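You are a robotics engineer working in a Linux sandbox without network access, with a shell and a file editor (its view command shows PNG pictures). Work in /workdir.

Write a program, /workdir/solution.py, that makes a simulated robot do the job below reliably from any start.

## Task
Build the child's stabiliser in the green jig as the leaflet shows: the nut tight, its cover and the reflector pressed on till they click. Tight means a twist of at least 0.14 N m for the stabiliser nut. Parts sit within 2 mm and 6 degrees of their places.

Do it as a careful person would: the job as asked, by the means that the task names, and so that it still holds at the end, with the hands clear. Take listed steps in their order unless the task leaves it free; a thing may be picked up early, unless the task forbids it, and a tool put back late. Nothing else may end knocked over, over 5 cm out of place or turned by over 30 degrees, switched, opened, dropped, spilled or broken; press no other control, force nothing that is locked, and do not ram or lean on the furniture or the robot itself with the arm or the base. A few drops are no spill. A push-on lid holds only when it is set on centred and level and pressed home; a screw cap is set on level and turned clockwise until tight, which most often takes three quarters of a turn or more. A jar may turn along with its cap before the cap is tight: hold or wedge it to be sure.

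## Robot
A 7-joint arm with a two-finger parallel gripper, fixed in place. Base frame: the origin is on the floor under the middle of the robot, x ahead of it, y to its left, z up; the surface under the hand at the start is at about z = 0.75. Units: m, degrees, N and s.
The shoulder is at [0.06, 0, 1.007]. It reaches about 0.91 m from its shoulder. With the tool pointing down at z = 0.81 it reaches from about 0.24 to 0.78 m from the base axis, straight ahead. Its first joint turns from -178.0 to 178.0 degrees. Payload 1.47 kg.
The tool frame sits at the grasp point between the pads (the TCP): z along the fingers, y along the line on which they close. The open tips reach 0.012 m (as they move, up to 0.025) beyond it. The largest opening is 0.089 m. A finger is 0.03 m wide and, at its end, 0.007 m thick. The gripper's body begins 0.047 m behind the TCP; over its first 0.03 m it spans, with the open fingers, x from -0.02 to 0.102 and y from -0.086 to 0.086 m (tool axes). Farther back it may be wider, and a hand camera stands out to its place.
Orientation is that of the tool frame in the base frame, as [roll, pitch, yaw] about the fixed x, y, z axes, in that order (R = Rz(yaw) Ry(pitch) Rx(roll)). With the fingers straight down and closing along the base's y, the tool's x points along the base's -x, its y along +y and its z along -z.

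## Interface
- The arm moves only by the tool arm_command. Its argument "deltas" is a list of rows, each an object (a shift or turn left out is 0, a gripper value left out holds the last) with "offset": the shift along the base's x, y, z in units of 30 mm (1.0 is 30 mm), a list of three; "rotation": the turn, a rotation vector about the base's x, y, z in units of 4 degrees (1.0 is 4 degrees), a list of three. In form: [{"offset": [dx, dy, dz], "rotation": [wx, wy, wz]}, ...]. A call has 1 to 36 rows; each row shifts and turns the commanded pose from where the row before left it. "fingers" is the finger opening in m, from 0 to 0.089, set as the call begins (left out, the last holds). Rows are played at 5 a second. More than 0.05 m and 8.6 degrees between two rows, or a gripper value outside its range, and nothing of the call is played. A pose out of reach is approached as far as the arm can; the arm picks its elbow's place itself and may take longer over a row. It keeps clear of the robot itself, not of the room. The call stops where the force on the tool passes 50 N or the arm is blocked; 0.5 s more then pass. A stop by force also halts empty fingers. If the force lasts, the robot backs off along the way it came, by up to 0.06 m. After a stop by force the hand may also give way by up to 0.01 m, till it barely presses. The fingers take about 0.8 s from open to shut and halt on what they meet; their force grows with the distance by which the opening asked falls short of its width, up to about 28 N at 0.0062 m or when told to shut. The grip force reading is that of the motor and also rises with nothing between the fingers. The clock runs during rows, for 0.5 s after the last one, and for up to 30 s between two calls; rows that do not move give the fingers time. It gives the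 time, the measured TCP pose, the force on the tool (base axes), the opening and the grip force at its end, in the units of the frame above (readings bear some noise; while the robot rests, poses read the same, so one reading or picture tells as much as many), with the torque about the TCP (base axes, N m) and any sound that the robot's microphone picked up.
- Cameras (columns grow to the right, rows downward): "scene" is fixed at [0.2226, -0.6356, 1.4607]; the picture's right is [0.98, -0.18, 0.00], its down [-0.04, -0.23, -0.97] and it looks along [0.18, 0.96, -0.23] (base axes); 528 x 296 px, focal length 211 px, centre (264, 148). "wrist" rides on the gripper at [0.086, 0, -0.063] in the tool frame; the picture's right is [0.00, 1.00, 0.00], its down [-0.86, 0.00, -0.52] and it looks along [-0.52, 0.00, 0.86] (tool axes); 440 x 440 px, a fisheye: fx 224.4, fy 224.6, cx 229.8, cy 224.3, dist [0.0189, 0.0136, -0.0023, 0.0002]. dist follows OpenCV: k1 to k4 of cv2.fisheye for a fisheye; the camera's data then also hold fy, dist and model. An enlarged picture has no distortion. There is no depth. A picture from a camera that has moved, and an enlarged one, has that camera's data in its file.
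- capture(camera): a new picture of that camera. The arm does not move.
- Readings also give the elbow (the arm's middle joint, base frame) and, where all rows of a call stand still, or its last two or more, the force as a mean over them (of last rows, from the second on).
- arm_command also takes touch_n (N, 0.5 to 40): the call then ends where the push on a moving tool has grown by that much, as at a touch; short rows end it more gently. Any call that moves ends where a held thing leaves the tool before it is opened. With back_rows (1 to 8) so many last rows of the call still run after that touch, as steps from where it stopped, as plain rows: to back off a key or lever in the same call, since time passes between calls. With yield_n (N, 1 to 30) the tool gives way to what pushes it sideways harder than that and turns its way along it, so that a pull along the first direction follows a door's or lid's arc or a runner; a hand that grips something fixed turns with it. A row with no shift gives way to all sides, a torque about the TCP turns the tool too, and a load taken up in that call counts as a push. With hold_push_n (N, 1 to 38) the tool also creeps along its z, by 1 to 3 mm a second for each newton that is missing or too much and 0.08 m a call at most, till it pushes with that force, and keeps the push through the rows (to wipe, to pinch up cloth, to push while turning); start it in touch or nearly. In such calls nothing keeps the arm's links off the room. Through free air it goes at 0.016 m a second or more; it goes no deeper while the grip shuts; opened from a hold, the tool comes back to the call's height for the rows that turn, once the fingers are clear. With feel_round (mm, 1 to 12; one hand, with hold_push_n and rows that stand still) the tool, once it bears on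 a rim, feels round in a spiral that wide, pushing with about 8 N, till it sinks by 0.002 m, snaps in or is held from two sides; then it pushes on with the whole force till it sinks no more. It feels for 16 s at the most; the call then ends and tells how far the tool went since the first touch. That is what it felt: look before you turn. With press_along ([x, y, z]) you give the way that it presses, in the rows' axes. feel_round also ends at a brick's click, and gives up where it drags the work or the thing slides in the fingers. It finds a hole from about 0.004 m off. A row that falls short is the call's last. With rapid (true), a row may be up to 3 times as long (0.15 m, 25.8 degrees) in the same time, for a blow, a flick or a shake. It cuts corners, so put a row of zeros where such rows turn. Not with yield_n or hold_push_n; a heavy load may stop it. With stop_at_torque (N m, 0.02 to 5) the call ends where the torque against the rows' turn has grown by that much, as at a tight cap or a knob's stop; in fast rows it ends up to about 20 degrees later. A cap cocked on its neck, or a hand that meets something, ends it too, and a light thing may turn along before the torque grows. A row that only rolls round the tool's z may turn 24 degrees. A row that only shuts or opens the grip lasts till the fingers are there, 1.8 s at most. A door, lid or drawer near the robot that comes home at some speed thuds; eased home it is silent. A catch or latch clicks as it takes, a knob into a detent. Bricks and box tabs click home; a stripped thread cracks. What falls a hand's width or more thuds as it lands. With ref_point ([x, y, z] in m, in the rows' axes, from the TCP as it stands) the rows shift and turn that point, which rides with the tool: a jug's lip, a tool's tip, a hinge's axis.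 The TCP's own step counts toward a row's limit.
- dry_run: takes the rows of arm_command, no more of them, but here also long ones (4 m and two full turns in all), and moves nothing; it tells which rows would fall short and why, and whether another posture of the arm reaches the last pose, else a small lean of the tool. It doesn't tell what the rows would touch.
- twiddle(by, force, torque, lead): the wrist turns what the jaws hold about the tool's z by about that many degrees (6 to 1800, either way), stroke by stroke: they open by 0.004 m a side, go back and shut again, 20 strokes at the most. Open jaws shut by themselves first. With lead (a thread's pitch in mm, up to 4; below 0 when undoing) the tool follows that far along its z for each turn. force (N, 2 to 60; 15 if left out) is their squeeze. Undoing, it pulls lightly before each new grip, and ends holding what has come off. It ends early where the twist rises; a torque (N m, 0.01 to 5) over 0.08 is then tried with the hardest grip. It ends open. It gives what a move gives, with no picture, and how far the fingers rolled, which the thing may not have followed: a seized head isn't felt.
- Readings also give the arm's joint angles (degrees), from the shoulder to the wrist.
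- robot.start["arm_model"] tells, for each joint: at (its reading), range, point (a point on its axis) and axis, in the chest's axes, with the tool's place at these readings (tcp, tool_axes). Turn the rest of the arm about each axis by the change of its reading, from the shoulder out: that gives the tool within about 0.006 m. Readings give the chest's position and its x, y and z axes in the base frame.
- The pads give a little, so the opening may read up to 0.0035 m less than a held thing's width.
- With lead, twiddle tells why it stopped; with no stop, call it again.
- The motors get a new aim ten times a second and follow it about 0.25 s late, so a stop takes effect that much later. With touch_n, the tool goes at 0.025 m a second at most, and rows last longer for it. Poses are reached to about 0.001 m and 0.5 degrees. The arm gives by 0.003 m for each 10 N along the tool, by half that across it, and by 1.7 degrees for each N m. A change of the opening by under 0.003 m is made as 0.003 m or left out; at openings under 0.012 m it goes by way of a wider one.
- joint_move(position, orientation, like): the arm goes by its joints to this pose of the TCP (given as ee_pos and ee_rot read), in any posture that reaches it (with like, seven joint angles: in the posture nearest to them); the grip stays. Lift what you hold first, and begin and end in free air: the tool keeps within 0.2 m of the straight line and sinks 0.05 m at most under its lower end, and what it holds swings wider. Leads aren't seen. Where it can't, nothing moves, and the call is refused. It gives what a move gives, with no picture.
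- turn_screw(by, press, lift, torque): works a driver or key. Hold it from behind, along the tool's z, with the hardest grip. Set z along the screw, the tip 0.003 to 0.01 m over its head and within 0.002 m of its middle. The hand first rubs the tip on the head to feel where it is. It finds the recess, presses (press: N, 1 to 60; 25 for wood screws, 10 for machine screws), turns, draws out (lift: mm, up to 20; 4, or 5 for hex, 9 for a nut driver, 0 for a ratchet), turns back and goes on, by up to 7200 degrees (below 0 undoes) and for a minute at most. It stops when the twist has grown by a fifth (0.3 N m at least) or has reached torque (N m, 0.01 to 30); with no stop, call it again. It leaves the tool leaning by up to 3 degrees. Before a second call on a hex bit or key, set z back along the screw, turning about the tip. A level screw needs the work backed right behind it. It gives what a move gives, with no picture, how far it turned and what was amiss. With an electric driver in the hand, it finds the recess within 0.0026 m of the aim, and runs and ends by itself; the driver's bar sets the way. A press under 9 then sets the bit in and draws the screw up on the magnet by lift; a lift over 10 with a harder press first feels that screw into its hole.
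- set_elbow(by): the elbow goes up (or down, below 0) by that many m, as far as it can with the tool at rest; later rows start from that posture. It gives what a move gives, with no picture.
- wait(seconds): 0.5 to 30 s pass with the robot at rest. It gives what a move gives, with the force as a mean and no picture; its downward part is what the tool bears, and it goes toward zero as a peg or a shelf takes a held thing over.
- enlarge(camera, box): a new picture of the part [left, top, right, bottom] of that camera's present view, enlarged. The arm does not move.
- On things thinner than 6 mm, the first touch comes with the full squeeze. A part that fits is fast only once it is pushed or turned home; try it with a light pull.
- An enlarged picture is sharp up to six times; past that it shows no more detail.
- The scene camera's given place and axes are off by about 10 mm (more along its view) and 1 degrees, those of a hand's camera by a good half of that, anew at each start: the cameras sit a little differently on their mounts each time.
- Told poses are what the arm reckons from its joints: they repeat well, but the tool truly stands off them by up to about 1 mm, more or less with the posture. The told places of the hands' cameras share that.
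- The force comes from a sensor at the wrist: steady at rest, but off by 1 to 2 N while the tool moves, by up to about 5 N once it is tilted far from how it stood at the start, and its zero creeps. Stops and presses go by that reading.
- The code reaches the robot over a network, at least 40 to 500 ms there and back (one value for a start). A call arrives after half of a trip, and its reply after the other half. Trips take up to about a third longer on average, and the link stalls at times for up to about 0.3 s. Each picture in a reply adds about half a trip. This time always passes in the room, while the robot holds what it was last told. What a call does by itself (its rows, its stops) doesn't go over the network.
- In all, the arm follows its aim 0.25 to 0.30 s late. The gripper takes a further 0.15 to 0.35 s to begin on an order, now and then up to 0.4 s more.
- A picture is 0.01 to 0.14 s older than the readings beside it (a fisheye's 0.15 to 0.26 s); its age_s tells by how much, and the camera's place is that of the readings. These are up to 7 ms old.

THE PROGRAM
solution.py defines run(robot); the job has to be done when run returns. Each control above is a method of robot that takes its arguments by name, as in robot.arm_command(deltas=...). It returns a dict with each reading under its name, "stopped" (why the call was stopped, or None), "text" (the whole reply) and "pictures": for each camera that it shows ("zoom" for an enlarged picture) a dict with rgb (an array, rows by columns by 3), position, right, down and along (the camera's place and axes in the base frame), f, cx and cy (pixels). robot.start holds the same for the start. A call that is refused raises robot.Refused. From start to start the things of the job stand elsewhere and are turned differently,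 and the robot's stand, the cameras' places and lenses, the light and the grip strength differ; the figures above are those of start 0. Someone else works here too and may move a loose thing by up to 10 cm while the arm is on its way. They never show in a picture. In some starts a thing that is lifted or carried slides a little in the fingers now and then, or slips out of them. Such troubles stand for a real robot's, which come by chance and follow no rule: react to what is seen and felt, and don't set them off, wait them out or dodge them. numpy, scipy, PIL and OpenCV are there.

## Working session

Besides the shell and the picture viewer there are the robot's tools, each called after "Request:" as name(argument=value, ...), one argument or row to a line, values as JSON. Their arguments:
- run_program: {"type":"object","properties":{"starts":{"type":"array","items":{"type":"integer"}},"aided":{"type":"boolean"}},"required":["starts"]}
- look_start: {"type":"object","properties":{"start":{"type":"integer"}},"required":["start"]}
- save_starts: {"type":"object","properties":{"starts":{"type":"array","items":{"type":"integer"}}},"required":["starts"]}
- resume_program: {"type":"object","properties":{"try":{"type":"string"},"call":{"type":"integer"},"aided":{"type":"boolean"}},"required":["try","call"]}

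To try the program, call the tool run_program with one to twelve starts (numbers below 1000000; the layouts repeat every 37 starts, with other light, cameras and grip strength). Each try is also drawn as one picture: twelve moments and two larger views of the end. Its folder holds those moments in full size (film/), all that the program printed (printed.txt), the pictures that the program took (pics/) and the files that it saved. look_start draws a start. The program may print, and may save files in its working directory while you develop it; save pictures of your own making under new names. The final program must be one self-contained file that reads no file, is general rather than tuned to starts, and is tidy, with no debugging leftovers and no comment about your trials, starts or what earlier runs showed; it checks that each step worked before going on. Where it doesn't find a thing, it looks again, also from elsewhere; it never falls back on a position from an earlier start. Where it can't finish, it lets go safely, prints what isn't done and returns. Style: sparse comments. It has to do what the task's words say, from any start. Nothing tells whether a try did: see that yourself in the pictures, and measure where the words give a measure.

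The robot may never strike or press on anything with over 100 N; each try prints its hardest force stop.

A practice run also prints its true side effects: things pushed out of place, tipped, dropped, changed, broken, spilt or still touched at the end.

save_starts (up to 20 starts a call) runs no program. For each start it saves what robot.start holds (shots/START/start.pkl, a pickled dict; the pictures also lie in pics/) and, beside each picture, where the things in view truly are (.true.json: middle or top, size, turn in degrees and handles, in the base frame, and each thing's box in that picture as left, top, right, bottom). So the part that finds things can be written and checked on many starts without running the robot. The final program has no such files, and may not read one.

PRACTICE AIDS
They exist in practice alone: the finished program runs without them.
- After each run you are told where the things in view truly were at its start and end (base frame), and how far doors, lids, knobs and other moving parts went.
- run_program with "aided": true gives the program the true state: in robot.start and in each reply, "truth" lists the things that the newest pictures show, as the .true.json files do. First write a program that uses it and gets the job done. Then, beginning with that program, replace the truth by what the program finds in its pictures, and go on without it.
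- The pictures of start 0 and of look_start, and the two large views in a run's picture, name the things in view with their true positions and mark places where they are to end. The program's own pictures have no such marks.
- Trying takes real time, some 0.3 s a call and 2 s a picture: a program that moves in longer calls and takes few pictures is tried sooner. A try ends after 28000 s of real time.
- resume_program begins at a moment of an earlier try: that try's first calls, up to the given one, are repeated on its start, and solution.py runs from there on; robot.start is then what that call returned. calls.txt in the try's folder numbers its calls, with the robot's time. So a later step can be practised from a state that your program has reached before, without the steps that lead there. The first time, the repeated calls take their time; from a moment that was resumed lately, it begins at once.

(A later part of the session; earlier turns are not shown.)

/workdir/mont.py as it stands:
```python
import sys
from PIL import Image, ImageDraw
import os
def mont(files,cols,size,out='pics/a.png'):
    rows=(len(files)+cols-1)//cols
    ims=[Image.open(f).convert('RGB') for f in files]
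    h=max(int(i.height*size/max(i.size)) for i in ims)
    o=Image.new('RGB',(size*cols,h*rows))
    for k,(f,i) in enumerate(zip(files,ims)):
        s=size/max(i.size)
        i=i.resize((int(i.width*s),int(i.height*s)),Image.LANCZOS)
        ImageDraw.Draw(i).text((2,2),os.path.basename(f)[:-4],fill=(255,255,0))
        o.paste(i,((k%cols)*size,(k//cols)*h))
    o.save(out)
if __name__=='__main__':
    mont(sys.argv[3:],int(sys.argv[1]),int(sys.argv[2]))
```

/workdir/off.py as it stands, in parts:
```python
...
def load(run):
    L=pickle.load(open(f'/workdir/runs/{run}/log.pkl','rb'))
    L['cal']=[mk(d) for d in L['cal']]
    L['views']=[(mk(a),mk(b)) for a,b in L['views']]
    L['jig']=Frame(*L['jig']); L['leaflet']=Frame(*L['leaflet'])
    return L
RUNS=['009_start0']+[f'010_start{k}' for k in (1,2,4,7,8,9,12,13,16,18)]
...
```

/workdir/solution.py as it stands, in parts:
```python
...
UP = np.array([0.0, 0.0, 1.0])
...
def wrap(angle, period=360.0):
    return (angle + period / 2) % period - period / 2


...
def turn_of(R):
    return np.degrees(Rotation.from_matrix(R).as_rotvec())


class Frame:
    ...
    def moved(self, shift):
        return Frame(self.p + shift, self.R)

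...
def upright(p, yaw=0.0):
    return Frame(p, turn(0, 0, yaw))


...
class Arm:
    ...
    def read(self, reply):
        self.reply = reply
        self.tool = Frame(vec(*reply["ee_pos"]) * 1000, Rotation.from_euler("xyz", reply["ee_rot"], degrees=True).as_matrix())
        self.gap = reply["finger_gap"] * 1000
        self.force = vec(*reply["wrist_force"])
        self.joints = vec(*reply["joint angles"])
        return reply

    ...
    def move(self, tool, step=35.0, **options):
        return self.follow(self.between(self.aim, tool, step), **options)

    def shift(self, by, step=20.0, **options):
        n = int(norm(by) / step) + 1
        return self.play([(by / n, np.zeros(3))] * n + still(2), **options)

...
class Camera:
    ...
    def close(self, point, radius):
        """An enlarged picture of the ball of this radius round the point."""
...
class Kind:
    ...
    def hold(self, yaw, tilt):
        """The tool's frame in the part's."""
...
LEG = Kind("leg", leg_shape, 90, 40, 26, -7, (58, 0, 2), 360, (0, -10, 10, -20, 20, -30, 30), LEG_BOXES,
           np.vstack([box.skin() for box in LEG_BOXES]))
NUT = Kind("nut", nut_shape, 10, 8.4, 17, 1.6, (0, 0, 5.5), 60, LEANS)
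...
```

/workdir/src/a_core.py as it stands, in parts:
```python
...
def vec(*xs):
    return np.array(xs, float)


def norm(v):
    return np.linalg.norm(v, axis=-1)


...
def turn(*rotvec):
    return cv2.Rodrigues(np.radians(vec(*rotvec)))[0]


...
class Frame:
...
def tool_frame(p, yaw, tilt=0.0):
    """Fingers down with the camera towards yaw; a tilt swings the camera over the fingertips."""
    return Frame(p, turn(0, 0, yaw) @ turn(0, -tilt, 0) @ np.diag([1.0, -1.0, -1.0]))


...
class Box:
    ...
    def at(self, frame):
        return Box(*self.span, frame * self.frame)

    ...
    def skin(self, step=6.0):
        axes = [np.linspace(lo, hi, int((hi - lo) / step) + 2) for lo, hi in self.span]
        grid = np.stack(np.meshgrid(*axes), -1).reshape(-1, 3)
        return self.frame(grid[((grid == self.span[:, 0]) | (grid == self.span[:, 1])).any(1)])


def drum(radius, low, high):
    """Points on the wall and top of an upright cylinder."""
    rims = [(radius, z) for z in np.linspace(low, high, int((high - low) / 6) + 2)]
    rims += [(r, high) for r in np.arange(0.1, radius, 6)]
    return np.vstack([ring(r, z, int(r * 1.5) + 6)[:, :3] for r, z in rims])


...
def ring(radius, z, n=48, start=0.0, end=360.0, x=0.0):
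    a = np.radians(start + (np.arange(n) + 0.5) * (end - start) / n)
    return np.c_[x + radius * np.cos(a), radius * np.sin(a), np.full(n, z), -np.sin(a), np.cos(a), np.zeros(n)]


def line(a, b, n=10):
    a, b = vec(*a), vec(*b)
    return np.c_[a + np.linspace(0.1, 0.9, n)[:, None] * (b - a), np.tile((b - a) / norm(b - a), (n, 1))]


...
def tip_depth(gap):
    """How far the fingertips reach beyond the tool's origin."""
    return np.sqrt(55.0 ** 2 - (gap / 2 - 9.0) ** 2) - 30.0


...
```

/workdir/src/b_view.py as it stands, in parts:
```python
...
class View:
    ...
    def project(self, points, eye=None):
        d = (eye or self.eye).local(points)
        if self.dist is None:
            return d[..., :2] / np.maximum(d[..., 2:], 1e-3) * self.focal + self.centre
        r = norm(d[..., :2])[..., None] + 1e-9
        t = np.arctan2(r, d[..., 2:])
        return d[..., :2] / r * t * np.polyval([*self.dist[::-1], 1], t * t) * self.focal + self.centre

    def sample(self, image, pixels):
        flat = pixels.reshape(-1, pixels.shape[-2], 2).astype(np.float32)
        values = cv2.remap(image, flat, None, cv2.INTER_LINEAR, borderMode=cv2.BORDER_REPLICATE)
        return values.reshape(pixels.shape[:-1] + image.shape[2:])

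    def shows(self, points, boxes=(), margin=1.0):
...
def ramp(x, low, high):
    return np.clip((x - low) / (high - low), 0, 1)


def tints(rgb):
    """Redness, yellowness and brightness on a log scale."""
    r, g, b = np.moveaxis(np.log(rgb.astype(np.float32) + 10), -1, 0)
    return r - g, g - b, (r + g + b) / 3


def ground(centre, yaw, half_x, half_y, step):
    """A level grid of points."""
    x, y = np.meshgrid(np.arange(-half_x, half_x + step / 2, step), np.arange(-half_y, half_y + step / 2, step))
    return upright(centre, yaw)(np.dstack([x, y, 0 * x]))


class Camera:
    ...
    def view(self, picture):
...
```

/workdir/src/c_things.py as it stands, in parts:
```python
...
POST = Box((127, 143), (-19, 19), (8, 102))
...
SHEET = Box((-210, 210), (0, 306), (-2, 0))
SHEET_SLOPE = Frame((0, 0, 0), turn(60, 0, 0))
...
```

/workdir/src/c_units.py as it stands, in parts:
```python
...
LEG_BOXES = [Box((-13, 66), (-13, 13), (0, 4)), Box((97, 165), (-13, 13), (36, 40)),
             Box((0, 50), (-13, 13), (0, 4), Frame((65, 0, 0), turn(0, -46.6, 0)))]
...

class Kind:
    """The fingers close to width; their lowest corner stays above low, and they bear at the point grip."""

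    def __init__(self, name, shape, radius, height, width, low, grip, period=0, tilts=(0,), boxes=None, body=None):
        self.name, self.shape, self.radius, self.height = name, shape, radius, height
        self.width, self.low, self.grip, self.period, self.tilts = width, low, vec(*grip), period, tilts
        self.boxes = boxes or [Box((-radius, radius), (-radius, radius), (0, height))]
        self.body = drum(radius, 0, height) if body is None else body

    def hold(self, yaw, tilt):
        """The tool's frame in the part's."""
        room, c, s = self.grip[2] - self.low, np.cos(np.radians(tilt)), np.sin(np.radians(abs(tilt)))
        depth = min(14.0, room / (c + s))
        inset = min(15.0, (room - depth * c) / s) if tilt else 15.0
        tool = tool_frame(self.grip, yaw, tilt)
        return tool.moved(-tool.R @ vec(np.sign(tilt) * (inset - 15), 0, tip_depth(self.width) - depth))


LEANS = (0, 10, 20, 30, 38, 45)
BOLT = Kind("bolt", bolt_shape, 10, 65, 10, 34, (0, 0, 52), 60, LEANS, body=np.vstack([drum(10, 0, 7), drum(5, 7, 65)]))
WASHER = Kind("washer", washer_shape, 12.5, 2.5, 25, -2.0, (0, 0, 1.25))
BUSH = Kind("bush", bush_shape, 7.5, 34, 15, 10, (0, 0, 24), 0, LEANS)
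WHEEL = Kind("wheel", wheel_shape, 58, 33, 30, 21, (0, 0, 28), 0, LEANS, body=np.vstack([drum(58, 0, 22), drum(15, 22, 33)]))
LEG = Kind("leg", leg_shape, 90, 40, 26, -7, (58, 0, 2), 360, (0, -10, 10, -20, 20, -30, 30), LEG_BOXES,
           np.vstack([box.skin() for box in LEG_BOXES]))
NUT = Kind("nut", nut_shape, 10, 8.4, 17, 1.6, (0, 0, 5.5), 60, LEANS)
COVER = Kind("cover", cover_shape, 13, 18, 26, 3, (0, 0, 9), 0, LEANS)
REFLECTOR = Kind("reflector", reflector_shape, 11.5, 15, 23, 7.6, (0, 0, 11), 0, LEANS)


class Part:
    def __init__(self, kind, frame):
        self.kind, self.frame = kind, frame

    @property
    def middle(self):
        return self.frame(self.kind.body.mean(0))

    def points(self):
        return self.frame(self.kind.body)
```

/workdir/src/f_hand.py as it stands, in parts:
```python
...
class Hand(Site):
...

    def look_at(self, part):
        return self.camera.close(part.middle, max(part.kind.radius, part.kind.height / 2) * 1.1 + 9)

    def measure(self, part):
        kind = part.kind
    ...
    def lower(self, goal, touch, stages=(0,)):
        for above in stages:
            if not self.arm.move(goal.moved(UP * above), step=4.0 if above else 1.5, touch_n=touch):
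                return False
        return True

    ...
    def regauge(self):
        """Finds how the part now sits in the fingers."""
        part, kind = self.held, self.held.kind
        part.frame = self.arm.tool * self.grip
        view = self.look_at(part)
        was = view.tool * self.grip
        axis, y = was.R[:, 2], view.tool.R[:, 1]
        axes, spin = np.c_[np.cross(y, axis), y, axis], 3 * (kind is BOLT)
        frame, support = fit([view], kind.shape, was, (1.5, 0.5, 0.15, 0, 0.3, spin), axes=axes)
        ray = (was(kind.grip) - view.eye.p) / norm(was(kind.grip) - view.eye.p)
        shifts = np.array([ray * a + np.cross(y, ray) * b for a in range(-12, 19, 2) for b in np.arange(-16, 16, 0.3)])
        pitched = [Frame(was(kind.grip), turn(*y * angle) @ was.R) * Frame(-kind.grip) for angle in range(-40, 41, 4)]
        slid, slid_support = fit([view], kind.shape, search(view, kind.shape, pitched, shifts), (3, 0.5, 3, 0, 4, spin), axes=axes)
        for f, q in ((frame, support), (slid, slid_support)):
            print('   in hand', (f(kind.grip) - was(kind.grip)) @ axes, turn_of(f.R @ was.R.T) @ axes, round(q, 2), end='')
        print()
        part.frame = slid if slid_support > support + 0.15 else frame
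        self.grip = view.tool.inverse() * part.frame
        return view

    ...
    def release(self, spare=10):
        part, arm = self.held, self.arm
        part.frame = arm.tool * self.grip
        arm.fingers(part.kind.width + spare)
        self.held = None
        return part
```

View /workdir/pics/a.png

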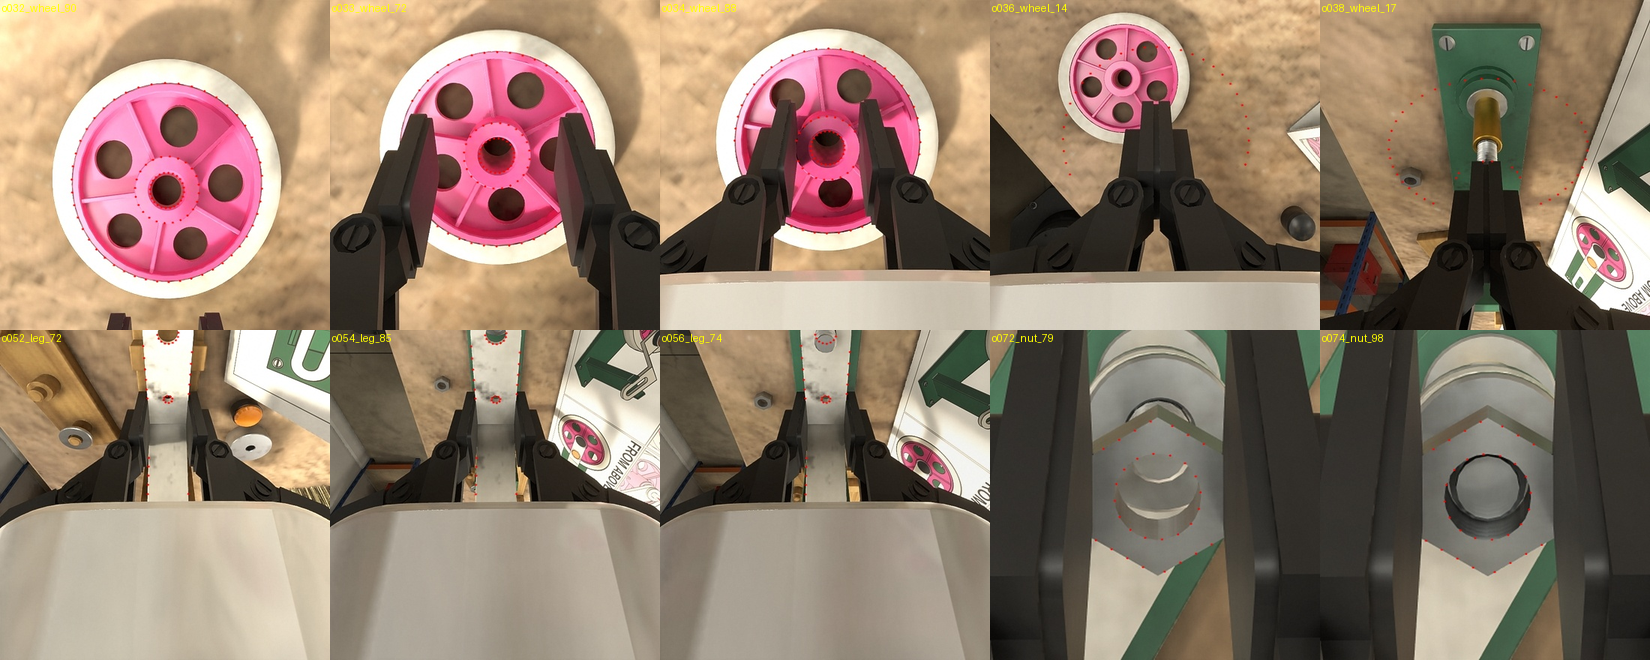

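```bash
cd /workdir && python3 - <<'EOF'
s=open('src/f_hand.py').read()
s=s.replace('''    def look_at(self, part):
''','''    def look_at(self, part):
        if part is self.held and part.kind is LEG:
            return self.camera.close(part.frame(25, 0, 4), 46)
''')
s=s.replace('''        for f, q in ((frame, support), (slid, slid_support)):
            print('   in hand', (f(kind.grip) - was(kind.grip)) @ axes, turn_of(f.R @ was.R.T) @ axes, round(q, 2), end='')
        print()
''','''        if slid_support > support + 0.1 or support < 0.6:
          for f, q in ((frame, support), (slid, slid_support)):
            print('   in hand', (f(kind.grip) - was(kind.grip)) @ axes, turn_of(f.R @ was.R.T) @ axes, round(q, 2), end='')
          print()
''')
open('src/f_hand.py','w').write(s)
EOF
cat >> t7.py <<'EOF'
    nut=s.release(8); s.built.append(nut); arm.shift(UP*30)
    yaw=nut.frame.yaw+30; yaw=s.jig.yaw+180+wrap(yaw-s.jig.yaw-180,60)
    tool=upright((*s.jig.p[:2],nut.frame.p[2]),0)*NUT.hold(yaw,0)
    arm.move(tool.moved(UP*30)); s.lower(tool,4,(4,0))
    for k in range(4):
        r=arm.read(robot.twiddle(by=1800,force=15,torque=0.2,lead=1.5)); arm.aim=arm.tool
        print(r['text'].replace('\n',' | '),list(r.keys()))
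        print('z',arm.tool.p[2]-tool.p[2]+nut.frame.p[2]-s.level); s.camera.close(s.jig(0,0,70),25)
        if 'tight' in r['text'] or 'torque' in (r['stopped'] or ''): break
EOF
cat src/[a-f]_*.py dev.py t7.py > solution.py
```

```text
(no output)
```

Request:
run_program(
  starts=[4],
  aided=true,
)

```text
start 4: the program ran to its end; ended at 398 s after 197 calls; force stops 0; side effects: none; picture: runs/016_start4/film.png
truly, at the start (base frame, m): stabiliser axle bolt middle [0.217, 0.735, 0.782], turned -33.0 degrees; stabiliser washer middle [0.596, 0.212, 0.771], turned -43.0 degrees; brass wheel bush middle [0.332, 0.538, 0.767], turned -13.0 degrees; pink stabiliser wheel middle [0.281, 0.638, 0.766], turned -132.0 degrees; stabiliser washer middle [0.629, 0.181, 0.771], turned -43.0 degrees; white stabiliser leg middle [0.646, 0.278, 0.79], turned -42.0 degrees; stabiliser washer middle [0.661, 0.15, 0.771], turned -43.0 degrees; stabiliser nut middle [0.334, 0.462, 0.754], turned -31.0 degrees; black nut cover middle [0.426, 0.343, 0.759], turned 152.0 degrees; washer peg board middle [0.629, 0.181, 0.762], turned -43.0 degrees
truly, at the end (base frame, m): stabiliser axle bolt middle [0.395, 0.412, 0.782], turned 0.0 degrees; stabiliser washer middle [0.424, 0.451, 0.769], turned -14.0 degrees; brass wheel bush middle [0.458, 0.48, 0.761], turned -24.0 degrees; pink stabiliser wheel middle [0.425, 0.488, 0.777], turned -111.0 degrees; stabiliser washer middle [0.423, 0.461, 0.781], turned 0.0 degrees; white stabiliser leg middle [0.479, 0.398, 0.821], turned -47.0 degrees; stabiliser washer middle [0.425, 0.452, 0.795], turned 11.0 degrees; stabiliser nut middle [0.424, 0.456, 0.8], turned -48.0 degrees; black nut cover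 middle [0.426, 0.343, 0.759], turned 152.0 degrees; stabiliser leaflet middle [0.592, 0.535, 0.883], turned -45.0 degrees; leg rest middle [0.642, 0.282, 0.778], turned -42.0 degrees; washer peg board middle [0.629, 0.181, 0.762], turned -43.0 degrees; reflector rest middle [0.743, 0.29, 0.756], turned -45.0 degrees
re shut, and hold nothing ['stopped', 'text', 'time', 'ee_pos', 'ee_rot', 'wrist_force', 'mean force', 'ft_torque', 'finger_gap', 'grasp_force', 'joint angles', 'elbow', 'chest position', 'chest axes', 'fingers rolled', 'strokes', 'truth', 'pictures']
z 62.34896651852216
time: 392.5 | ee_pos: [0.4249, 0.4532, 0.8387] | ee_rot: [-179.8, 0.2, 164.6] | wrist_force: [-0.1, 0.4, 0.7] | mean force: [-0.17, 0.4, 0.67] | ft_torque: [-0.05, -0.01, 0.0] | finger_gap: 0.0 | grasp_force: 21.0 | joint angles: [43.1, 29.6, 9.5, 98.9, -6.3, 52.1, -109.3] | elbow: [0.1929, 0.1359, 1.2359] | chest position: [0.0, -0.0002, 1.007] | chest axes: [[1.0, 0.0, 0.0], [0.0, 1.0, 0.0], [0.0, 0.0, 1.0]] | fingers rolled: 0.0 | strokes: 0 | stopped: the jaws are shut, and hold nothing ['stopped', 'text', 'time', 'ee_pos', 'ee_rot', 'wrist_force', 'mean force', 'ft_torque', 'finger_gap', 'grasp_force', 'joint angles', 'elbow', 'chest position', 'chest axes', 'fingers rolled', 'strokes', 'truth', 'pictures']
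z 62.34896651852216
time: 394.9 | ee_pos: [0.4249, 0.4532, 0.8387] | ee_rot: [-179.8, 0.2, 164.6] | wrist_force: [-0.2, 0.4, 0.7] | mean force: [-0.15, 0.39, 0.67] | ft_torque: [-0.07, -0.02, 0.0] | finger_gap: 0.0 | grasp_force: 20.9 | joint angles: [43.1, 29.6, 9.5, 98.9, -6.3, 52.1, -109.3] | elbow: [0.1929, 0.1359, 1.2359] | chest position: [0.0, -0.0002, 1.007] | chest axes: [[1.0, 0.0, 0.0], [0.0, 1.0, 0.0], [0.0, 0.0, 1.0]] | fingers rolled: 0.0 | strokes: 0 | stopped: the jaws are shut, and hold nothing ['stopped', 'text', 'time', 'ee_pos', 'ee_rot', 'wrist_force', 'mean force', 'ft_torque', 'finger_gap', 'grasp_force', 'joint angles', 'elbow', 'chest position', 'chest axes', 'fingers rolled', 'strokes', 'truth', 'pictures']
z 62.34896651852216
time: 397.3 | ee_pos: [0.4249, 0.4532, 0.8387] | ee_rot: [-179.8, 0.2, 164.6] | wrist_force: [0.0, 0.4, 0.4] | mean force: [-0.13, 0.37, 0.66] | ft_torque: [-0.06, 0.01, -0.01] | finger_gap: 0.0 | grasp_force: 20.8 | joint angles: [43.1, 29.6, 9.5, 98.9, -6.3, 52.1, -109.3] | elbow: [0.1929, 0.1359, 1.2359] | chest position: [0.0, -0.0002, 1.007] | chest axes: [[1.0, 0.0, 0.0], [0.0, 1.0, 0.0], [0.0, 0.0, 1.0]] | fingers rolled: 0.0 | strokes: 0 | stopped: the jaws are shut, and hold nothing ['stopped', 'text', 'time', 'ee_pos', 'ee_rot', 'wrist_force', 'mean force', 'ft_torque', 'finger_gap', 'grasp_force', 'joint angles', 'elbow', 'chest position', 'chest axes', 'fingers rolled', 'strokes', 'truth', 'pictures']
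z 62.34896651852216
```

```bash
cd /workdir && cat runs/016_start4/printed.txt | cut -c1-900 | head -60; tail -9 runs/016_start4/calls.txt
```

```text
bolt gap 10.1 off [-0.61 -0.    0.11] angles [86. 10.] F [0.3 0.  0.3] y -0.21
   in hand [ 0.63 -0.05  0.  ] [-0.    0.   -0.12] 0.2   in hand [-1.98  0.15 14.06] [ 0. -8.  0.] 0.0
   above foot [-0.48 -0.11 20.35] F [0.2 0.2 0.2]  []
   in hand [-1.57  0.58 -0.01] [-0.   -0.01 -0.06] 0.19   in hand [-0.87 -0.12 13.29] [ 0.13 39.44 -0.35] 0.35
   in foot [ 0.1  -0.22  8.33] F [-0.2  0.1  0.2]  []
   in hand [ 0.12 -0.03  0.  ] [-0.    0.   -0.37] 0.09   in hand [ 1.64 -0.88  1.07] [ 0.41 25.05 -2.01] 0.7
bolt at [-0.69 -0.09 12.07] -0.3247507519273398
washer gap 23.6 off [ 0.31  0.   -0.33] angles [107.  -0.] F [0.  0.  0.4] y 0.01
   above foot [ 0.24  0.37 79.53] F [0.1 0.4 0.1]  []
   in foot [-0.26  0.01 20.93] F [-0.2  0.3  0.3]  []
  SEAT [-0.08  0.56 18.12] 0.9423077
bush gap 14.8 off [ 0.21 -0.   -0.33] angles [127.  -0.] F [-0.1  0.   0.6] y -0.39
   above foot [-0.13  0.3  79.11] F [-0.1  0.2  0.1]  []
   in foot [-0.48  0.22 20.41] F [-0.2  0.   1. ] stopped in row 5: th []
  SEAT [-0.32  0.61 19.75] 1.0
wheel gap 29.5 off [0.56 0.   0.07] angles [128.   0.] F [-0.4  0.2  0.5] y 0.1
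   above foot [-0.17  0.28 78.95] F [-0.1  0.1 -0.4]  []
   in foot [-0.45  0.84 63.05] F [-0.1  0.3  0.2] stopped in row 14: t []
  SEAT [-0.33  0.33 20.41] 0.10778502
washer gap 23.6 off [ 0.18 -0.   -0.6 ] angles [107.   0.] F [0.  0.5 0.6] y -0.13
   above foot [-0.26  0.07 79.15] F [0.  0.4 0.6]  []
   in foot [-0.05 -0.28 56.95] F [-0.1  0.5  0.6]  []
  SEAT [ 0.01  0.3  55.14] 0.10447428
leg gap 25.9 off [ 0.76 -0.   -0.34] angles [138.  -0.] F [0.2 0.2 0.7] y -0.42
   above foot [ 0.32  0.01 78.66] F [-0.2  0.4 -0.6]  []
   in foot [ 0.29  0.25 56.66] F [-0.3  0.3 -0.7] stopped in row 18: t []
  SEAT [ 0.23 -0.27 57.07] 0.45819843
washer gap 24.8 off [-0.44 -0.    0.06] angles [77.  0.] F [-0.4  0.4  0.6] y -0.25
   above foot [-0.13 -0.11 78.5 ] F [-0.3  0.2  0.4]  []
   in foot [-0.06  0.04 64.1 ] F [-0.2  0.3  0.5]  []
  SEAT [ 0.01  0.16 61.62] 0.1770722
nut gap 16.7 off [-0.44  0.    0.22] angles [179.   0.] F [-0.3  0.2  0.5] y 0.21
   above foot [-0.12  0.35 79.25] F [-0.1  0.4  0.4]  []
   in foot [ 0.35  0.34 62.65] F [-0.1  0.3  0.6]  []
time: 390.1 | ee_pos: [0.4249, 0.4532, 0.8387] | ee_rot: [-179.8, 0.2, 164.6] | wrist_force: [-0.2, 0.4, 0.6] | mean force: [-0.17, 0.42, 0.67] | ft_torque: [-0.06, -0.02, 0.0] | finger_gap: 0.0 | grasp_force: 20.7 | joint angles: [43.1, 29.6, 9.5, 98.9, -6.3, 52.1, -109.3] | elbow: [0.1929, 0.1359, 1.2359] | chest position: [0.0, -0.0002, 1.007] | chest axes: [[1.0, 0.0, 0.0], [0.0, 1.0, 0.0], [0.0, 0.0, 1.0]] | fingers rolled: 0.0 | strokes: 0 | stopped: the jaws are shut, and hold nothing ['stopped', 'text', 'time', 'ee_pos', 'ee_rot', 'wrist_force', 'mean force', 'ft_torque', 'finger_gap', 'grasp_force', 'joint angles', 'elbow', 'chest position', 'chest axes', 'fingers rolled', 'strokes', 'truth', 'pictures']
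z 62.34896651852216
time: 392.5 | ee_pos: [0.4249, 0.4532, 0.8387] | ee_rot: [-179.8, 0.2, 164.6] | wrist_force: [-0.1, 0.4, 0.7] | mean force: [-0.17, 0.4, 0.67] | ft_torque: [-0.05, -0.01, 0.0] | finger_gap: 0.0 | grasp_force: 21.0 | joint angles: [43.1, 29.6, 9.5, 98.9, -6.3, 52.1, -109.3] | elbow: [0.1929, 0.1359, 1.2359] | chest position: [0.0, -0.0002, 1.007] | chest axes: [[1.0, 0.0, 0.0], [0.0, 1.0, 0.0], [0.0, 0.0, 1.0]] | fingers rolled: 0.0 | strokes: 0 | stopped: the jaws are shut, and hold nothing ['stopped', 'text', 'time', 'ee_pos', 'ee_rot', 'wrist_force', 'mean force', 'ft_torque', 'finger_gap', 'grasp_force', 'joint angles', 'elbow', 'chest position', 'chest axes', 'fingers rolled', 'strokes', 'truth', 'pictures']
z 62.34896651852216
time: 394.9 | ee_pos: [0.4249, 0.4532, 0.8387] | ee_rot: [-179.8, 0.2, 164.6] | wrist_force: [-0.2, 0.4, 0.7] | mean force: [-0.15, 0.39, 0.67] | ft_torque: [-0.07, -0.02, 0.0] | finger_gap: 0.0 | grasp_force: 20.9 | joint angles: [43.1, 29.6, 9.5, 98.9, -6.3, 52.1, -109.3] | elbow: [0.1929, 0.1359, 1.2359] | chest position: [0.0, -0.0002, 1.007] | chest axes: [[1.0, 0.0, 0.0], [0.0, 1.0, 0.0], [0.0, 0.0, 1.0]] | fingers rolled: 0.0 | strokes: 0 | stopped: the jaws are shut, and hold nothing ['stopped', 'text', 'time', 'ee_pos', 'ee_rot', 'wrist_force', 'mean force', 'ft_torque', 'finger_gap', 'grasp_force', 'joint angles', 'elbow', 'chest position', 'chest axes', 'fingers rolled', 'strokes', 'truth', 'pictures']
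z 62.34896651852216
time: 397.3 | ee_pos: [0.4249, 0.4532, 0.8387] | ee_rot: [-179.8, 0.2, 164.6] | wrist_force: [0.0, 0.4, 0.4] | mean force: [-0.13, 0.37, 0.66] | ft_torque: [-0.06, 0.01, -0.01] | finger_gap: 0.0 | grasp_force: 20.8 | joint angles: [43.1, 29.6, 9.5, 98.9, -6.3, 52.1, -109.3] | elbow: [0.1929, 0.1359, 1.2359] | chest position: [0.0, -0.0002, 1.007] | chest axes: [[1.0, 0.0, 0.0], [0.0, 1.0, 0.0], [0.0, 0.0, 1.0]] | fingers rolled: 0.0 | strokes: 0 | stopped: the jaws are shut, and hold nothing ['stopped', 'text', 'time', 'ee_pos', 'ee_rot', 'wrist_force', 'mean force', 'ft_torque', 'finger_gap', 'grasp_force', 'joint angles', 'elbow', 'chest position', 'chest axes', 'fingers rolled', 'strokes', 'truth', 'pictures']
z 62.34896651852216
189 387.7 s arm_command
190 390.1 s twiddle
191 390.3 s enlarge
192 392.5 s twiddle
193 392.7 s enlarge
194 394.9 s twiddle
195 395.0 s enlarge
196 397.3 s twiddle
197 397.4 s enlarge
```

```bash
cd /workdir && sed -n '34,50p' runs/016_start4/calls.txt | tr '\n' ';'; python3 mont.py 5 330 $(ls runs/016_start4/o0*bolt*.jpg | sed -n '3p;5p;7p;9p;11p')
```

```text
34 66.3 s arm_command;35 66.4 s enlarge;36 69.8 s arm_command;37 71.7 s arm_command;38 73.7 s arm_command;39 73.8 s enlarge;40 76.3 s arm_command;41 76.4 s enlarge;42 81.8 s arm_command;43 82.2 s enlarge;44 85.8 s arm_command;45 87.4 s arm_command;46 87.6 s enlarge;47 92.1 s arm_command;48 92.3 s enlarge;49 95.0 s arm_command;50 96.8 s arm_command;
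```

View /workdir/pics/a.png

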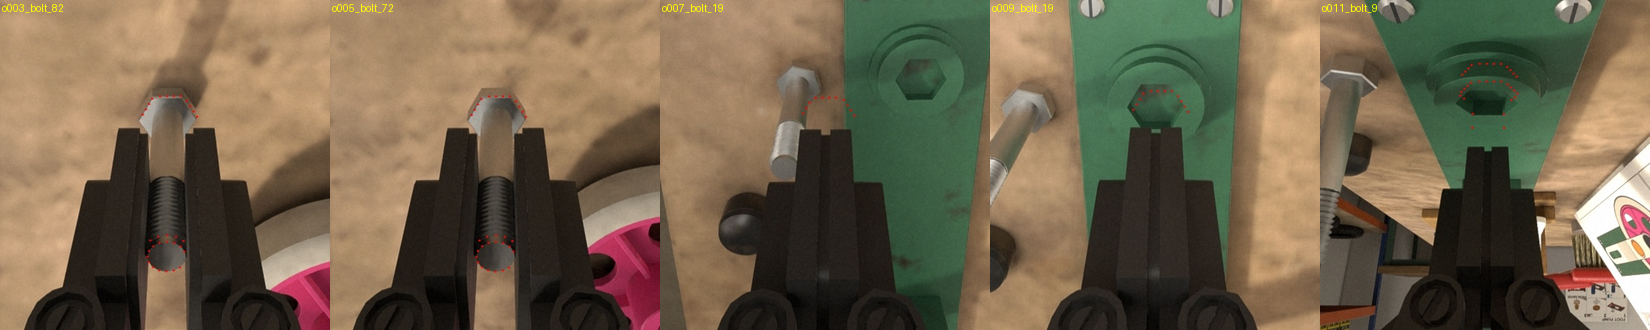

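```bash
cd /workdir && cat >> off.py <<'EOF'
NAMES={'stabiliser axle bolt':BOLT,'stabiliser washer':WASHER,'brass wheel bush':BUSH,'pink stabiliser wheel':WHEEL,'white stabiliser leg':LEG,'stabiliser nut':NUT,'black nut cover':COVER,'round orange reflector':REFLECTOR}
def truth(L):
    o=[]
    for x in L['truth']:
        if x['name'] in NAMES:
            k=NAMES[x['name']]; F=upright((x['centre'][0]*1e3,x['centre'][1]*1e3,x['foot_top_z'][0]*1e3),x['yaw'])
            o.append(Part(k,F*Frame((-76,0,0)) if k is LEG else F))
    return o
def screens(L): return [SHEET.at(L['leaflet']*SHEET_SLOPE),POST.at(L['jig'])]
EOF
cat > d1.py <<'EOF'
from off import *
P={'tip':(BOLT,ring(1.5,65,6)),'head':(BOLT,ring(7,6.4,12)),'washer':(WASHER,ring(9,2.5,12)),'peg':(WASHER,ring(1.5,5,6)),'wood':(WASHER,ring(18,-10,12)),'nut':(NUT,ring(7,8.4,12)),'nutbore':(NUT,ring(2,8.4,6)),'brass':(BUSH,ring(6.4,34,12)),'bore':(BUSH,ring(2.5,34,6)),'bushwall':(BUSH,ring(1,12,6)),
 'pink':(WHEEL,ring(11,33,12)),'tyre':(WHEEL,ring(52,22,12)),'leg':(LEG,line((10,8,4),(60,8,4))),'cover':(COVER,ring(7,17,12)),'orange':(REFLECTOR,ring(6,15,12)),'bench':(NUT,ring(25,0,24))}
S={k:[] for k in P}
for run in RUNS:
    L=load(run); print(run,L['tint'])
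    for w,v in L['views']:
        for p in truth(L):
            for n,(k,pts) in P.items():
                if p.kind is k:
                    q=p.frame(pts[:,:3])
                    if v.shows(q,screens(L)).all():
                        t=np.array(tints(v.sample(v.smooth,v.project(q)))).T-L['tint']
                        S[n].append(np.median(t,0))
for n,s in S.items():
    s=np.array(s); print(n.ljust(9),len(s),*[np.percentile(x,[2,15,50,85,98]) for x in s.T],np.percentile(s[:,0]+s[:,1],[2,15,50,85,98]))
EOF
python3 d1.py
```

```text
009_start0 [0.18 0.23 5.25]
010_start1 [0.15 0.21 5.22]
010_start2 [0.11 0.17 5.02]
010_start4 [0.2  0.26 4.91]
010_start7 [0.16 0.3  4.91]
010_start8 [0.18 0.26 4.85]
010_start9 [0.13 0.14 5.13]
010_start12 [0.1  0.19 5.08]
010_start13 [0.18 0.24 4.87]
010_start16 [0.18 0.21 5.04]
010_start18 [0.14 0.18 4.74]
tip       22 [-0.19 -0.18 -0.17 -0.16 -0.15] [-0.26 -0.22 -0.2  -0.19 -0.18] [-0.06  0.07  0.28  0.62  0.71] [-0.44 -0.41 -0.37 -0.34 -0.34]
head      30 [-0.17 -0.16 -0.15 -0.13 -0.12] [-0.22 -0.2  -0.18 -0.16 -0.15] [-0.28 -0.19 -0.04  0.32  0.44] [-0.39 -0.36 -0.32 -0.29 -0.27]
washer    71 [-0.19 -0.18 -0.16 -0.14 -0.13] [-0.24 -0.21 -0.19 -0.17 -0.14] [-0.34 -0.11  0.05  0.45  0.69] [-0.43 -0.39 -0.35 -0.32 -0.27]
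peg       74 [0.05 0.06 0.08 0.09 0.1 ] [0.13 0.18 0.22 0.23 0.26] [-0.44 -0.27 -0.15  0.07  0.16] [0.19 0.24 0.3  0.32 0.36]
wood      71 [0.06 0.07 0.08 0.09 0.1 ] [0.18 0.19 0.22 0.23 0.25] [-0.57 -0.45 -0.29 -0.05  0.01] [0.25 0.27 0.3  0.33 0.35]
nut       31 [-0.18 -0.17 -0.15 -0.14 -0.11] [-0.26 -0.22 -0.19 -0.17 -0.14] [-0.06  0.03  0.22  0.5   0.66] [-0.43 -0.39 -0.35 -0.32 -0.25]
nutbore   34 [-0.1  -0.07 -0.04 -0.02 -0.01] [-0.13 -0.11 -0.05 -0.03 -0.01] [-1.33 -1.13 -0.82 -0.61 -0.42] [-0.22 -0.17 -0.08 -0.05 -0.03]
brass     31 [-0.11 -0.04  0.05  0.09  0.1 ] [-0.04  0.23  0.37  0.46  0.48] [-0.65 -0.49 -0.28  0.    0.23] [-0.11  0.18  0.42  0.55  0.58]
bore      31 [0.08 0.14 0.2  0.25 0.36] [0.12 0.3  0.64 0.8  0.83] [-1.98 -1.92 -1.71 -1.47 -1.14] [0.2  0.49 0.86 0.99 1.09]
bushwall  33 [0.01 0.07 0.19 0.23 0.25] [-0.08  0.25  0.57  0.71  0.78] [-2.4  -1.65 -0.75 -0.51 -0.35] [-0.06  0.4   0.71  0.91  1.01]
pink      26 [0.15 0.39 0.61 0.72 0.77] [-0.71 -0.7  -0.62 -0.51 -0.4 ] [-0.08 -0.01  0.11  0.33  0.48] [-0.25 -0.14 -0.    0.04  0.09]
tyre      19 [-0.18 -0.16 -0.14 -0.13 -0.12] [-0.23 -0.17 -0.15 -0.14 -0.13] [0.23 0.28 0.37 0.61 0.69] [-0.4  -0.32 -0.29 -0.27 -0.25]
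leg       29 [-0.19 -0.18 -0.15 -0.14 -0.12] [-0.26 -0.21 -0.17 -0.14 -0.13] [0.17 0.31 0.45 0.69 0.71] [-0.44 -0.39 -0.32 -0.28 -0.24]
cover     28 [-0.17 -0.15 -0.13 -0.12 -0.11] [-0.2  -0.18 -0.17 -0.16 -0.15] [-0.98 -0.87 -0.71 -0.63 -0.52] [-0.37 -0.33 -0.31 -0.28 -0.26]
orange    24 [-0.11  0.1   0.29  0.36  0.37] [-0.09  0.3   0.64  1.05  1.61] [-0.58 -0.41 -0.2   0.17  0.42] [-0.18  0.46  0.88  1.41  1.95]
bench     27 [-0.01 -0.    0.01  0.01  0.02] [-0.    0.    0.01  0.03  0.04] [-0.23 -0.14  0.    0.15  0.25] [-0.01  0.01  0.02  0.04  0.05]
```

```bash
cd /workdir && python3 - <<'EOF'
s=open('src/c_units.py').read()
a=s.index("class Kind:"); b=s.index("class Part:")
s=s[:a]+'''class Kind:
    """The fingers close to width; their lowest corner stays above low, and they bear at the point grip."""

    def __init__(self, name, shape, radius, height, width, low, grip, period=0, boxes=None, body=None):
        self.name, self.shape, self.radius, self.height = name, shape, radius, height
        self.width, self.low, self.grip, self.period = width, low, vec(*grip), period
        self.boxes = boxes or [Box((-radius, radius), (-radius, radius), (0, height))]
        self.body = drum(radius, 0, height) if body is None else body

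    def hold(self, yaw, tilt):
        """The tool's frame in the part's."""
        room, c, s = self.grip[2] - self.low, np.cos(np.radians(tilt)), np.sin(np.radians(abs(tilt)))
        depth = min(14.0, room / (c + s))
        inset = min(15.0, (room - depth * c) / s) if tilt else 15.0
        tool = tool_frame(self.grip, yaw, tilt)
        return tool.moved(-tool.R @ vec(np.sign(tilt) * (inset - 15), 0, tip_depth(self.width) - depth))


BOLT = Kind("bolt", bolt_shape, 10, 65, 10, 34, (0, 0, 52), 60, body=np.vstack([drum(10, 0, 7), drum(5, 7, 65)]))
WASHER = Kind("washer", washer_shape, 12.5, 2.5, 25, -2.0, (0, 0, 1.25))
BUSH = Kind("bush", bush_shape, 7.5, 34, 15, 10, (0, 0, 24))
WHEEL = Kind("wheel", wheel_shape, 58, 33, 30, 21, (0, 0, 28), body=np.vstack([drum(58, 0, 22), drum(15, 22, 33)]))
LEG = Kind("leg", leg_shape, 90, 40, 26, -7, (58, 0, 2), 360, LEG_BOXES, np.vstack([box.skin() for box in LEG_BOXES]))
NUT = Kind("nut", nut_shape, 10, 8.4, 17, 1.6, (0, 0, 5.5), 60)
COVER = Kind("cover", cover_shape, 13, 18, 26, 3, (0, 0, 9))
REFLECTOR = Kind("reflector", reflector_shape, 11.5, 15, 23, 7.6, (0, 0, 11))
KIT = {BOLT: 1, WASHER: 3, BUSH: 1, WHEEL: 1, LEG: 1, NUT: 1, COVER: 1, REFLECTOR: 1}


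'''+s[b:]+'''def colours(view, bench_tint, boxes):
    """Maps of how well each pixel of an enlarged picture shows each stuff, and of what is in sight."""
    red, yellow, light = (tint - bench for tint, bench in zip(tints(view.smooth), bench_tint))
    grey = ramp(red + yellow, -0.13, -0.25) * ramp(red, -0.36, -0.27) * ramp(red, 0.05, -0.03)
    maps = {"steel": grey * ramp(light, -0.85, -0.45), "black": grey * ramp(light, -0.25, -0.5),
            "pink": ramp(red, 0.1, 0.25) * ramp(yellow, -0.2, -0.35), "orange": ramp(red, 0.1, 0.2) * ramp(yellow, 0.2, 0.4),
            "brass": ramp(yellow, 0.15, 0.35) * ramp(red, 0.4, 0.3), "dark": ramp(light, -0.7, -1.3),
            "bench": ramp(np.abs(red + yellow), 0.2, 0.1) * ramp(np.abs(red), 0.12, 0.07) * ramp(light, -1.1, -0.8)}
    maps.update({"no " + name: 1 - shade for name, shade in maps.items()})
    pixels = np.dstack(np.meshgrid(*[np.arange(2.0, size, 4) for size in view.rgb.shape[1::-1]]))
    rays = np.dstack([(pixels - view.centre) / view.focal, np.ones(pixels.shape[:2])])
    in_sight = cv2.erode(view.shows(view.eye(rays * 2000), boxes, 3.0).astype(np.float32), np.ones((3, 3)))
    return maps, cv2.resize(in_sight, view.rgb.shape[1::-1])


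# A way to rest is the part's frame over a spot of the ground, and the stuffs that then show above that spot.
Rest = namedtuple("Rest", "frame marks headings")


def rings(z, *radii):
    return np.vstack([ring(r, z, 10)[:, :3] for r in radii])


def bars(x0, x1, y, z0, z1=None):
    return np.vstack([line((x0, side, z0), (x1, side, z0 if z1 is None else z1), 6)[:, :3] for side in (-y, y)])


def standing(*marks):
    return Rest(Frame((0, 0, 0)), marks, (0,))


def toppled(foot, angle, *marks):
    return Rest(Frame(foot, turn(0, angle, 0)), marks, range(0, 360, 10))


RESTS = {
    BOLT: [standing(("steel", rings(65, 2)), ("steel", rings(6.4, 7)), ("no steel", rings(6, 14)), ("no steel", rings(65, 9)))],
    WASHER: [standing(("steel", rings(2.5, 7.5, 10.5)), ("no steel", rings(2.5, 3.5)), ("no steel", rings(2.5, 15.5)))],
    BUSH: [standing(("brass", rings(34, 6.3)), ("dark", rings(34, 3)), ("no dark", rings(34, 6.8)), ("no brass", rings(34, 11)))],
    WHEEL: [standing(("pink", rings(33, 11)), ("pink", rings(21, 44)), ("steel", rings(21, 52)), ("no pink", rings(21, 52)))],
    LEG: [Rest(Frame((-50, 0, 0)), (("steel", bars(-45, 15, 8, 4)), ("steel", bars(45, 110, 9, 40)), ("steel", bars(15, 49, 7, 4, 40)),
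                                    ("no steel", bars(-50, 15, 18, 4)), ("no steel", bars(50, 110, 18, 40)),
                                    ("no steel", bars(66, 102, 1, 40)), ("no steel", rings(4, 2) - (50, 0, 0))), range(0, 360, 4))],
    NUT: [standing(("steel", rings(8.4, 7)), ("no steel", rings(8.4, 3)), ("no steel", rings(8.4, 12)))],
    COVER: [standing(("black", rings(16, 4, 9)), ("no black", rings(12, 17)))],
    REFLECTOR: [standing(("orange", rings(15, 3, 8)), ("no orange", rings(15, 13)))],
}


class Sight:
    """An enlarged picture sorted into stuffs."""

    def __init__(self, view, bench_tint, boxes):
        self.view = view
        self.maps, self.in_sight = colours(view, bench_tint, boxes)

    def read(self, stuff, points):
        """How much of the stuff shows at the points, and whether they are in sight."""
        pixels = self.view.project(points)
        return self.view.sample(self.maps[stuff], pixels), self.view.sample(self.in_sight, pixels)

    def likeness(self, marks, spots, R):
        score, sure = np.ones(len(spots)), np.ones(len(spots))
        for stuff, points in marks:
            shade, seen = self.read(stuff, spots[:, None] + points @ R.T)
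            score *= (shade * seen).sum(1) / (seen.sum(1) + 1e-6)
            sure = np.minimum(sure, ramp(seen.mean(1), 0.5, 0.9))
        return score, sure


def spot_parts(sights, kind, rests, spots):
    """Scores and frames of the likeliest places of a part among a grid of spots."""
    found = []
    for rest in rests:
        stuff, points = rest.marks[0]
        hints = [sight.read(stuff, spots + points[0] * (len(rest.headings) == 1, len(rest.headings) == 1, 1)) for sight in sights]
        near = spots[sum(shade * seen for shade, seen in hints) > 0.3 * sum(seen for _, seen in hints) + 0.1][:30000]
        for heading in rest.headings if len(near) else ():
            scores, sure = np.moveaxis([sight.likeness(rest.marks, near, turn(0, 0, heading)) for sight in sights], 1, 0)
            score = (scores * sure).sum(0) / np.maximum(sure.sum(0), 1)
            for _ in range(5):
                best = score.argmax()
                if score[best] > 0.1:
                    found.append((score[best], upright(near[best], heading) * rest.frame))
                score[norm(near - near[best]) < 15] = 0
    return found


'''
open('src/c_units.py','w').write(s)
EOF
cat > d2.py <<'EOF'
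from off import *
for run in RUNS:
    L=load(run); J=L['jig']; T=truth(L); t=time.time()
    S=[Sight(v,L['tint'],screens(L)) for w,v in L['views']]
    out=[]
    for kind in KIT:
        found=[]
        for z in {WASHER:(0,20),LEG:(20,),WHEEL:(0,)}.get(kind,(0,8)):
            g=ground(J(0,85,z),J.yaw,560,205,3 if kind.radius>20 else 1.5)
            found+=spot_parts(S,kind,RESTS[kind],g)
        found.sort(key=lambda f:-f[0]); top=[]
        for s,f in found:
            p=Part(kind,f)
            if all(norm((p.middle-q.middle)[:2])>max(20,kind.radius/2) for _,q in top): top.append((s,p))
        n=KIT[kind]; tt=[p for p in T if p.kind is kind]
        d=lambda p:min([norm(p.frame.p-q.frame.p) for q in tt],default=99)
        out.append(kind.name[:4]+' '+' '.join(f'{s:.2f}'+('' if d(p)<5 else f'!{d(p):.0f}' if k<n else 'x') for k,(s,p) in enumerate(top[:n+1])))
    print(run[4:],' | '.join(out),round(time.time()-t,1))
EOF
python3 d2.py
```

```text
start0 bolt 0.67 0.41x | wash 1.00 0.99 0.99 0.70x | bush 0.59 | whee 1.00 | leg 0.97 0.11x | nut 0.98 0.45x | cove 0.87 0.64x | refl 0.67 0.44x 13.3
start1 bolt 0.72 0.35x | wash 0.99 0.98 0.98 0.64x | bush 0.82 | whee 1.00 | leg 0.85 | nut 0.88 0.41x | cove 0.96 0.22x | refl 0.86 0.41x 11.2
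start2 bolt 0.76 0.36x | wash 0.98 0.97 0.95 0.59x | bush 0.81 | whee 0.99 | leg 0.79 | nut 0.66 0.42x | cove 0.91 0.47x | refl 0.97!7 0.46x 8.0
start4 bolt 0.67 0.39x | wash 1.00 0.99 0.99 0.58x | bush 0.85 | whee 1.00 | leg 0.83 | nut 0.84 0.38x | cove 0.94 0.46x | refl 1.00 0.39x 12.4
start7 bolt 0.71 0.34x | wash 0.99 0.98 0.98 0.58x | bush 0.57 0.14x | whee 0.60 | leg 1.00 | nut 0.81 0.65x | cove 0.74 0.43x | refl 0.90!10 0.36x 13.1
start8 bolt 0.63 0.44x | wash 1.00 1.00 1.00 0.65x | bush 0.54 | whee 1.00 | leg 1.00 | nut 0.94 0.35x | cove 0.83 0.30x | refl 0.53 0.44x 13.3
start9 bolt 0.30!603 0.29x | wash 0.99 0.99 0.95 0.72x | bush 0.61 | whee 0.70 | leg 1.00 | nut 1.00 0.39x | cove 0.68 0.29x | refl 0.99 0.38x 8.5
start12 bolt 0.74 0.32x | wash 1.00 1.00 0.99 0.62x | bush 0.59 | whee 1.00 | leg 0.99 | nut 0.83 0.39x | cove 0.91 0.45x | refl 0.72 0.35x 11.0
start13 bolt 0.66 0.26x | wash 1.00 0.99 0.98 0.53x | bush 0.64 | whee 1.00 | leg 0.88 | nut 0.93 0.33x | cove 0.83 0.26x | refl 0.38!468 0.28x 12.0
start16 bolt 0.65 0.38x | wash 1.00 0.99 0.99 0.68x | bush 0.81 | whee 1.00 | leg 1.00 | nut 0.94 0.47x | cove 0.86 0.24x | refl 0.98 0.51x 10.0
start18 bolt 0.71 0.37x | wash 0.98 0.97 0.96 0.44x | bush 0.75 | whee 1.00 | leg 1.00 0.12x | nut 0.56 0.37x | cove 0.72 0.43x | refl 0.93!6 0.37x 12.6
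```

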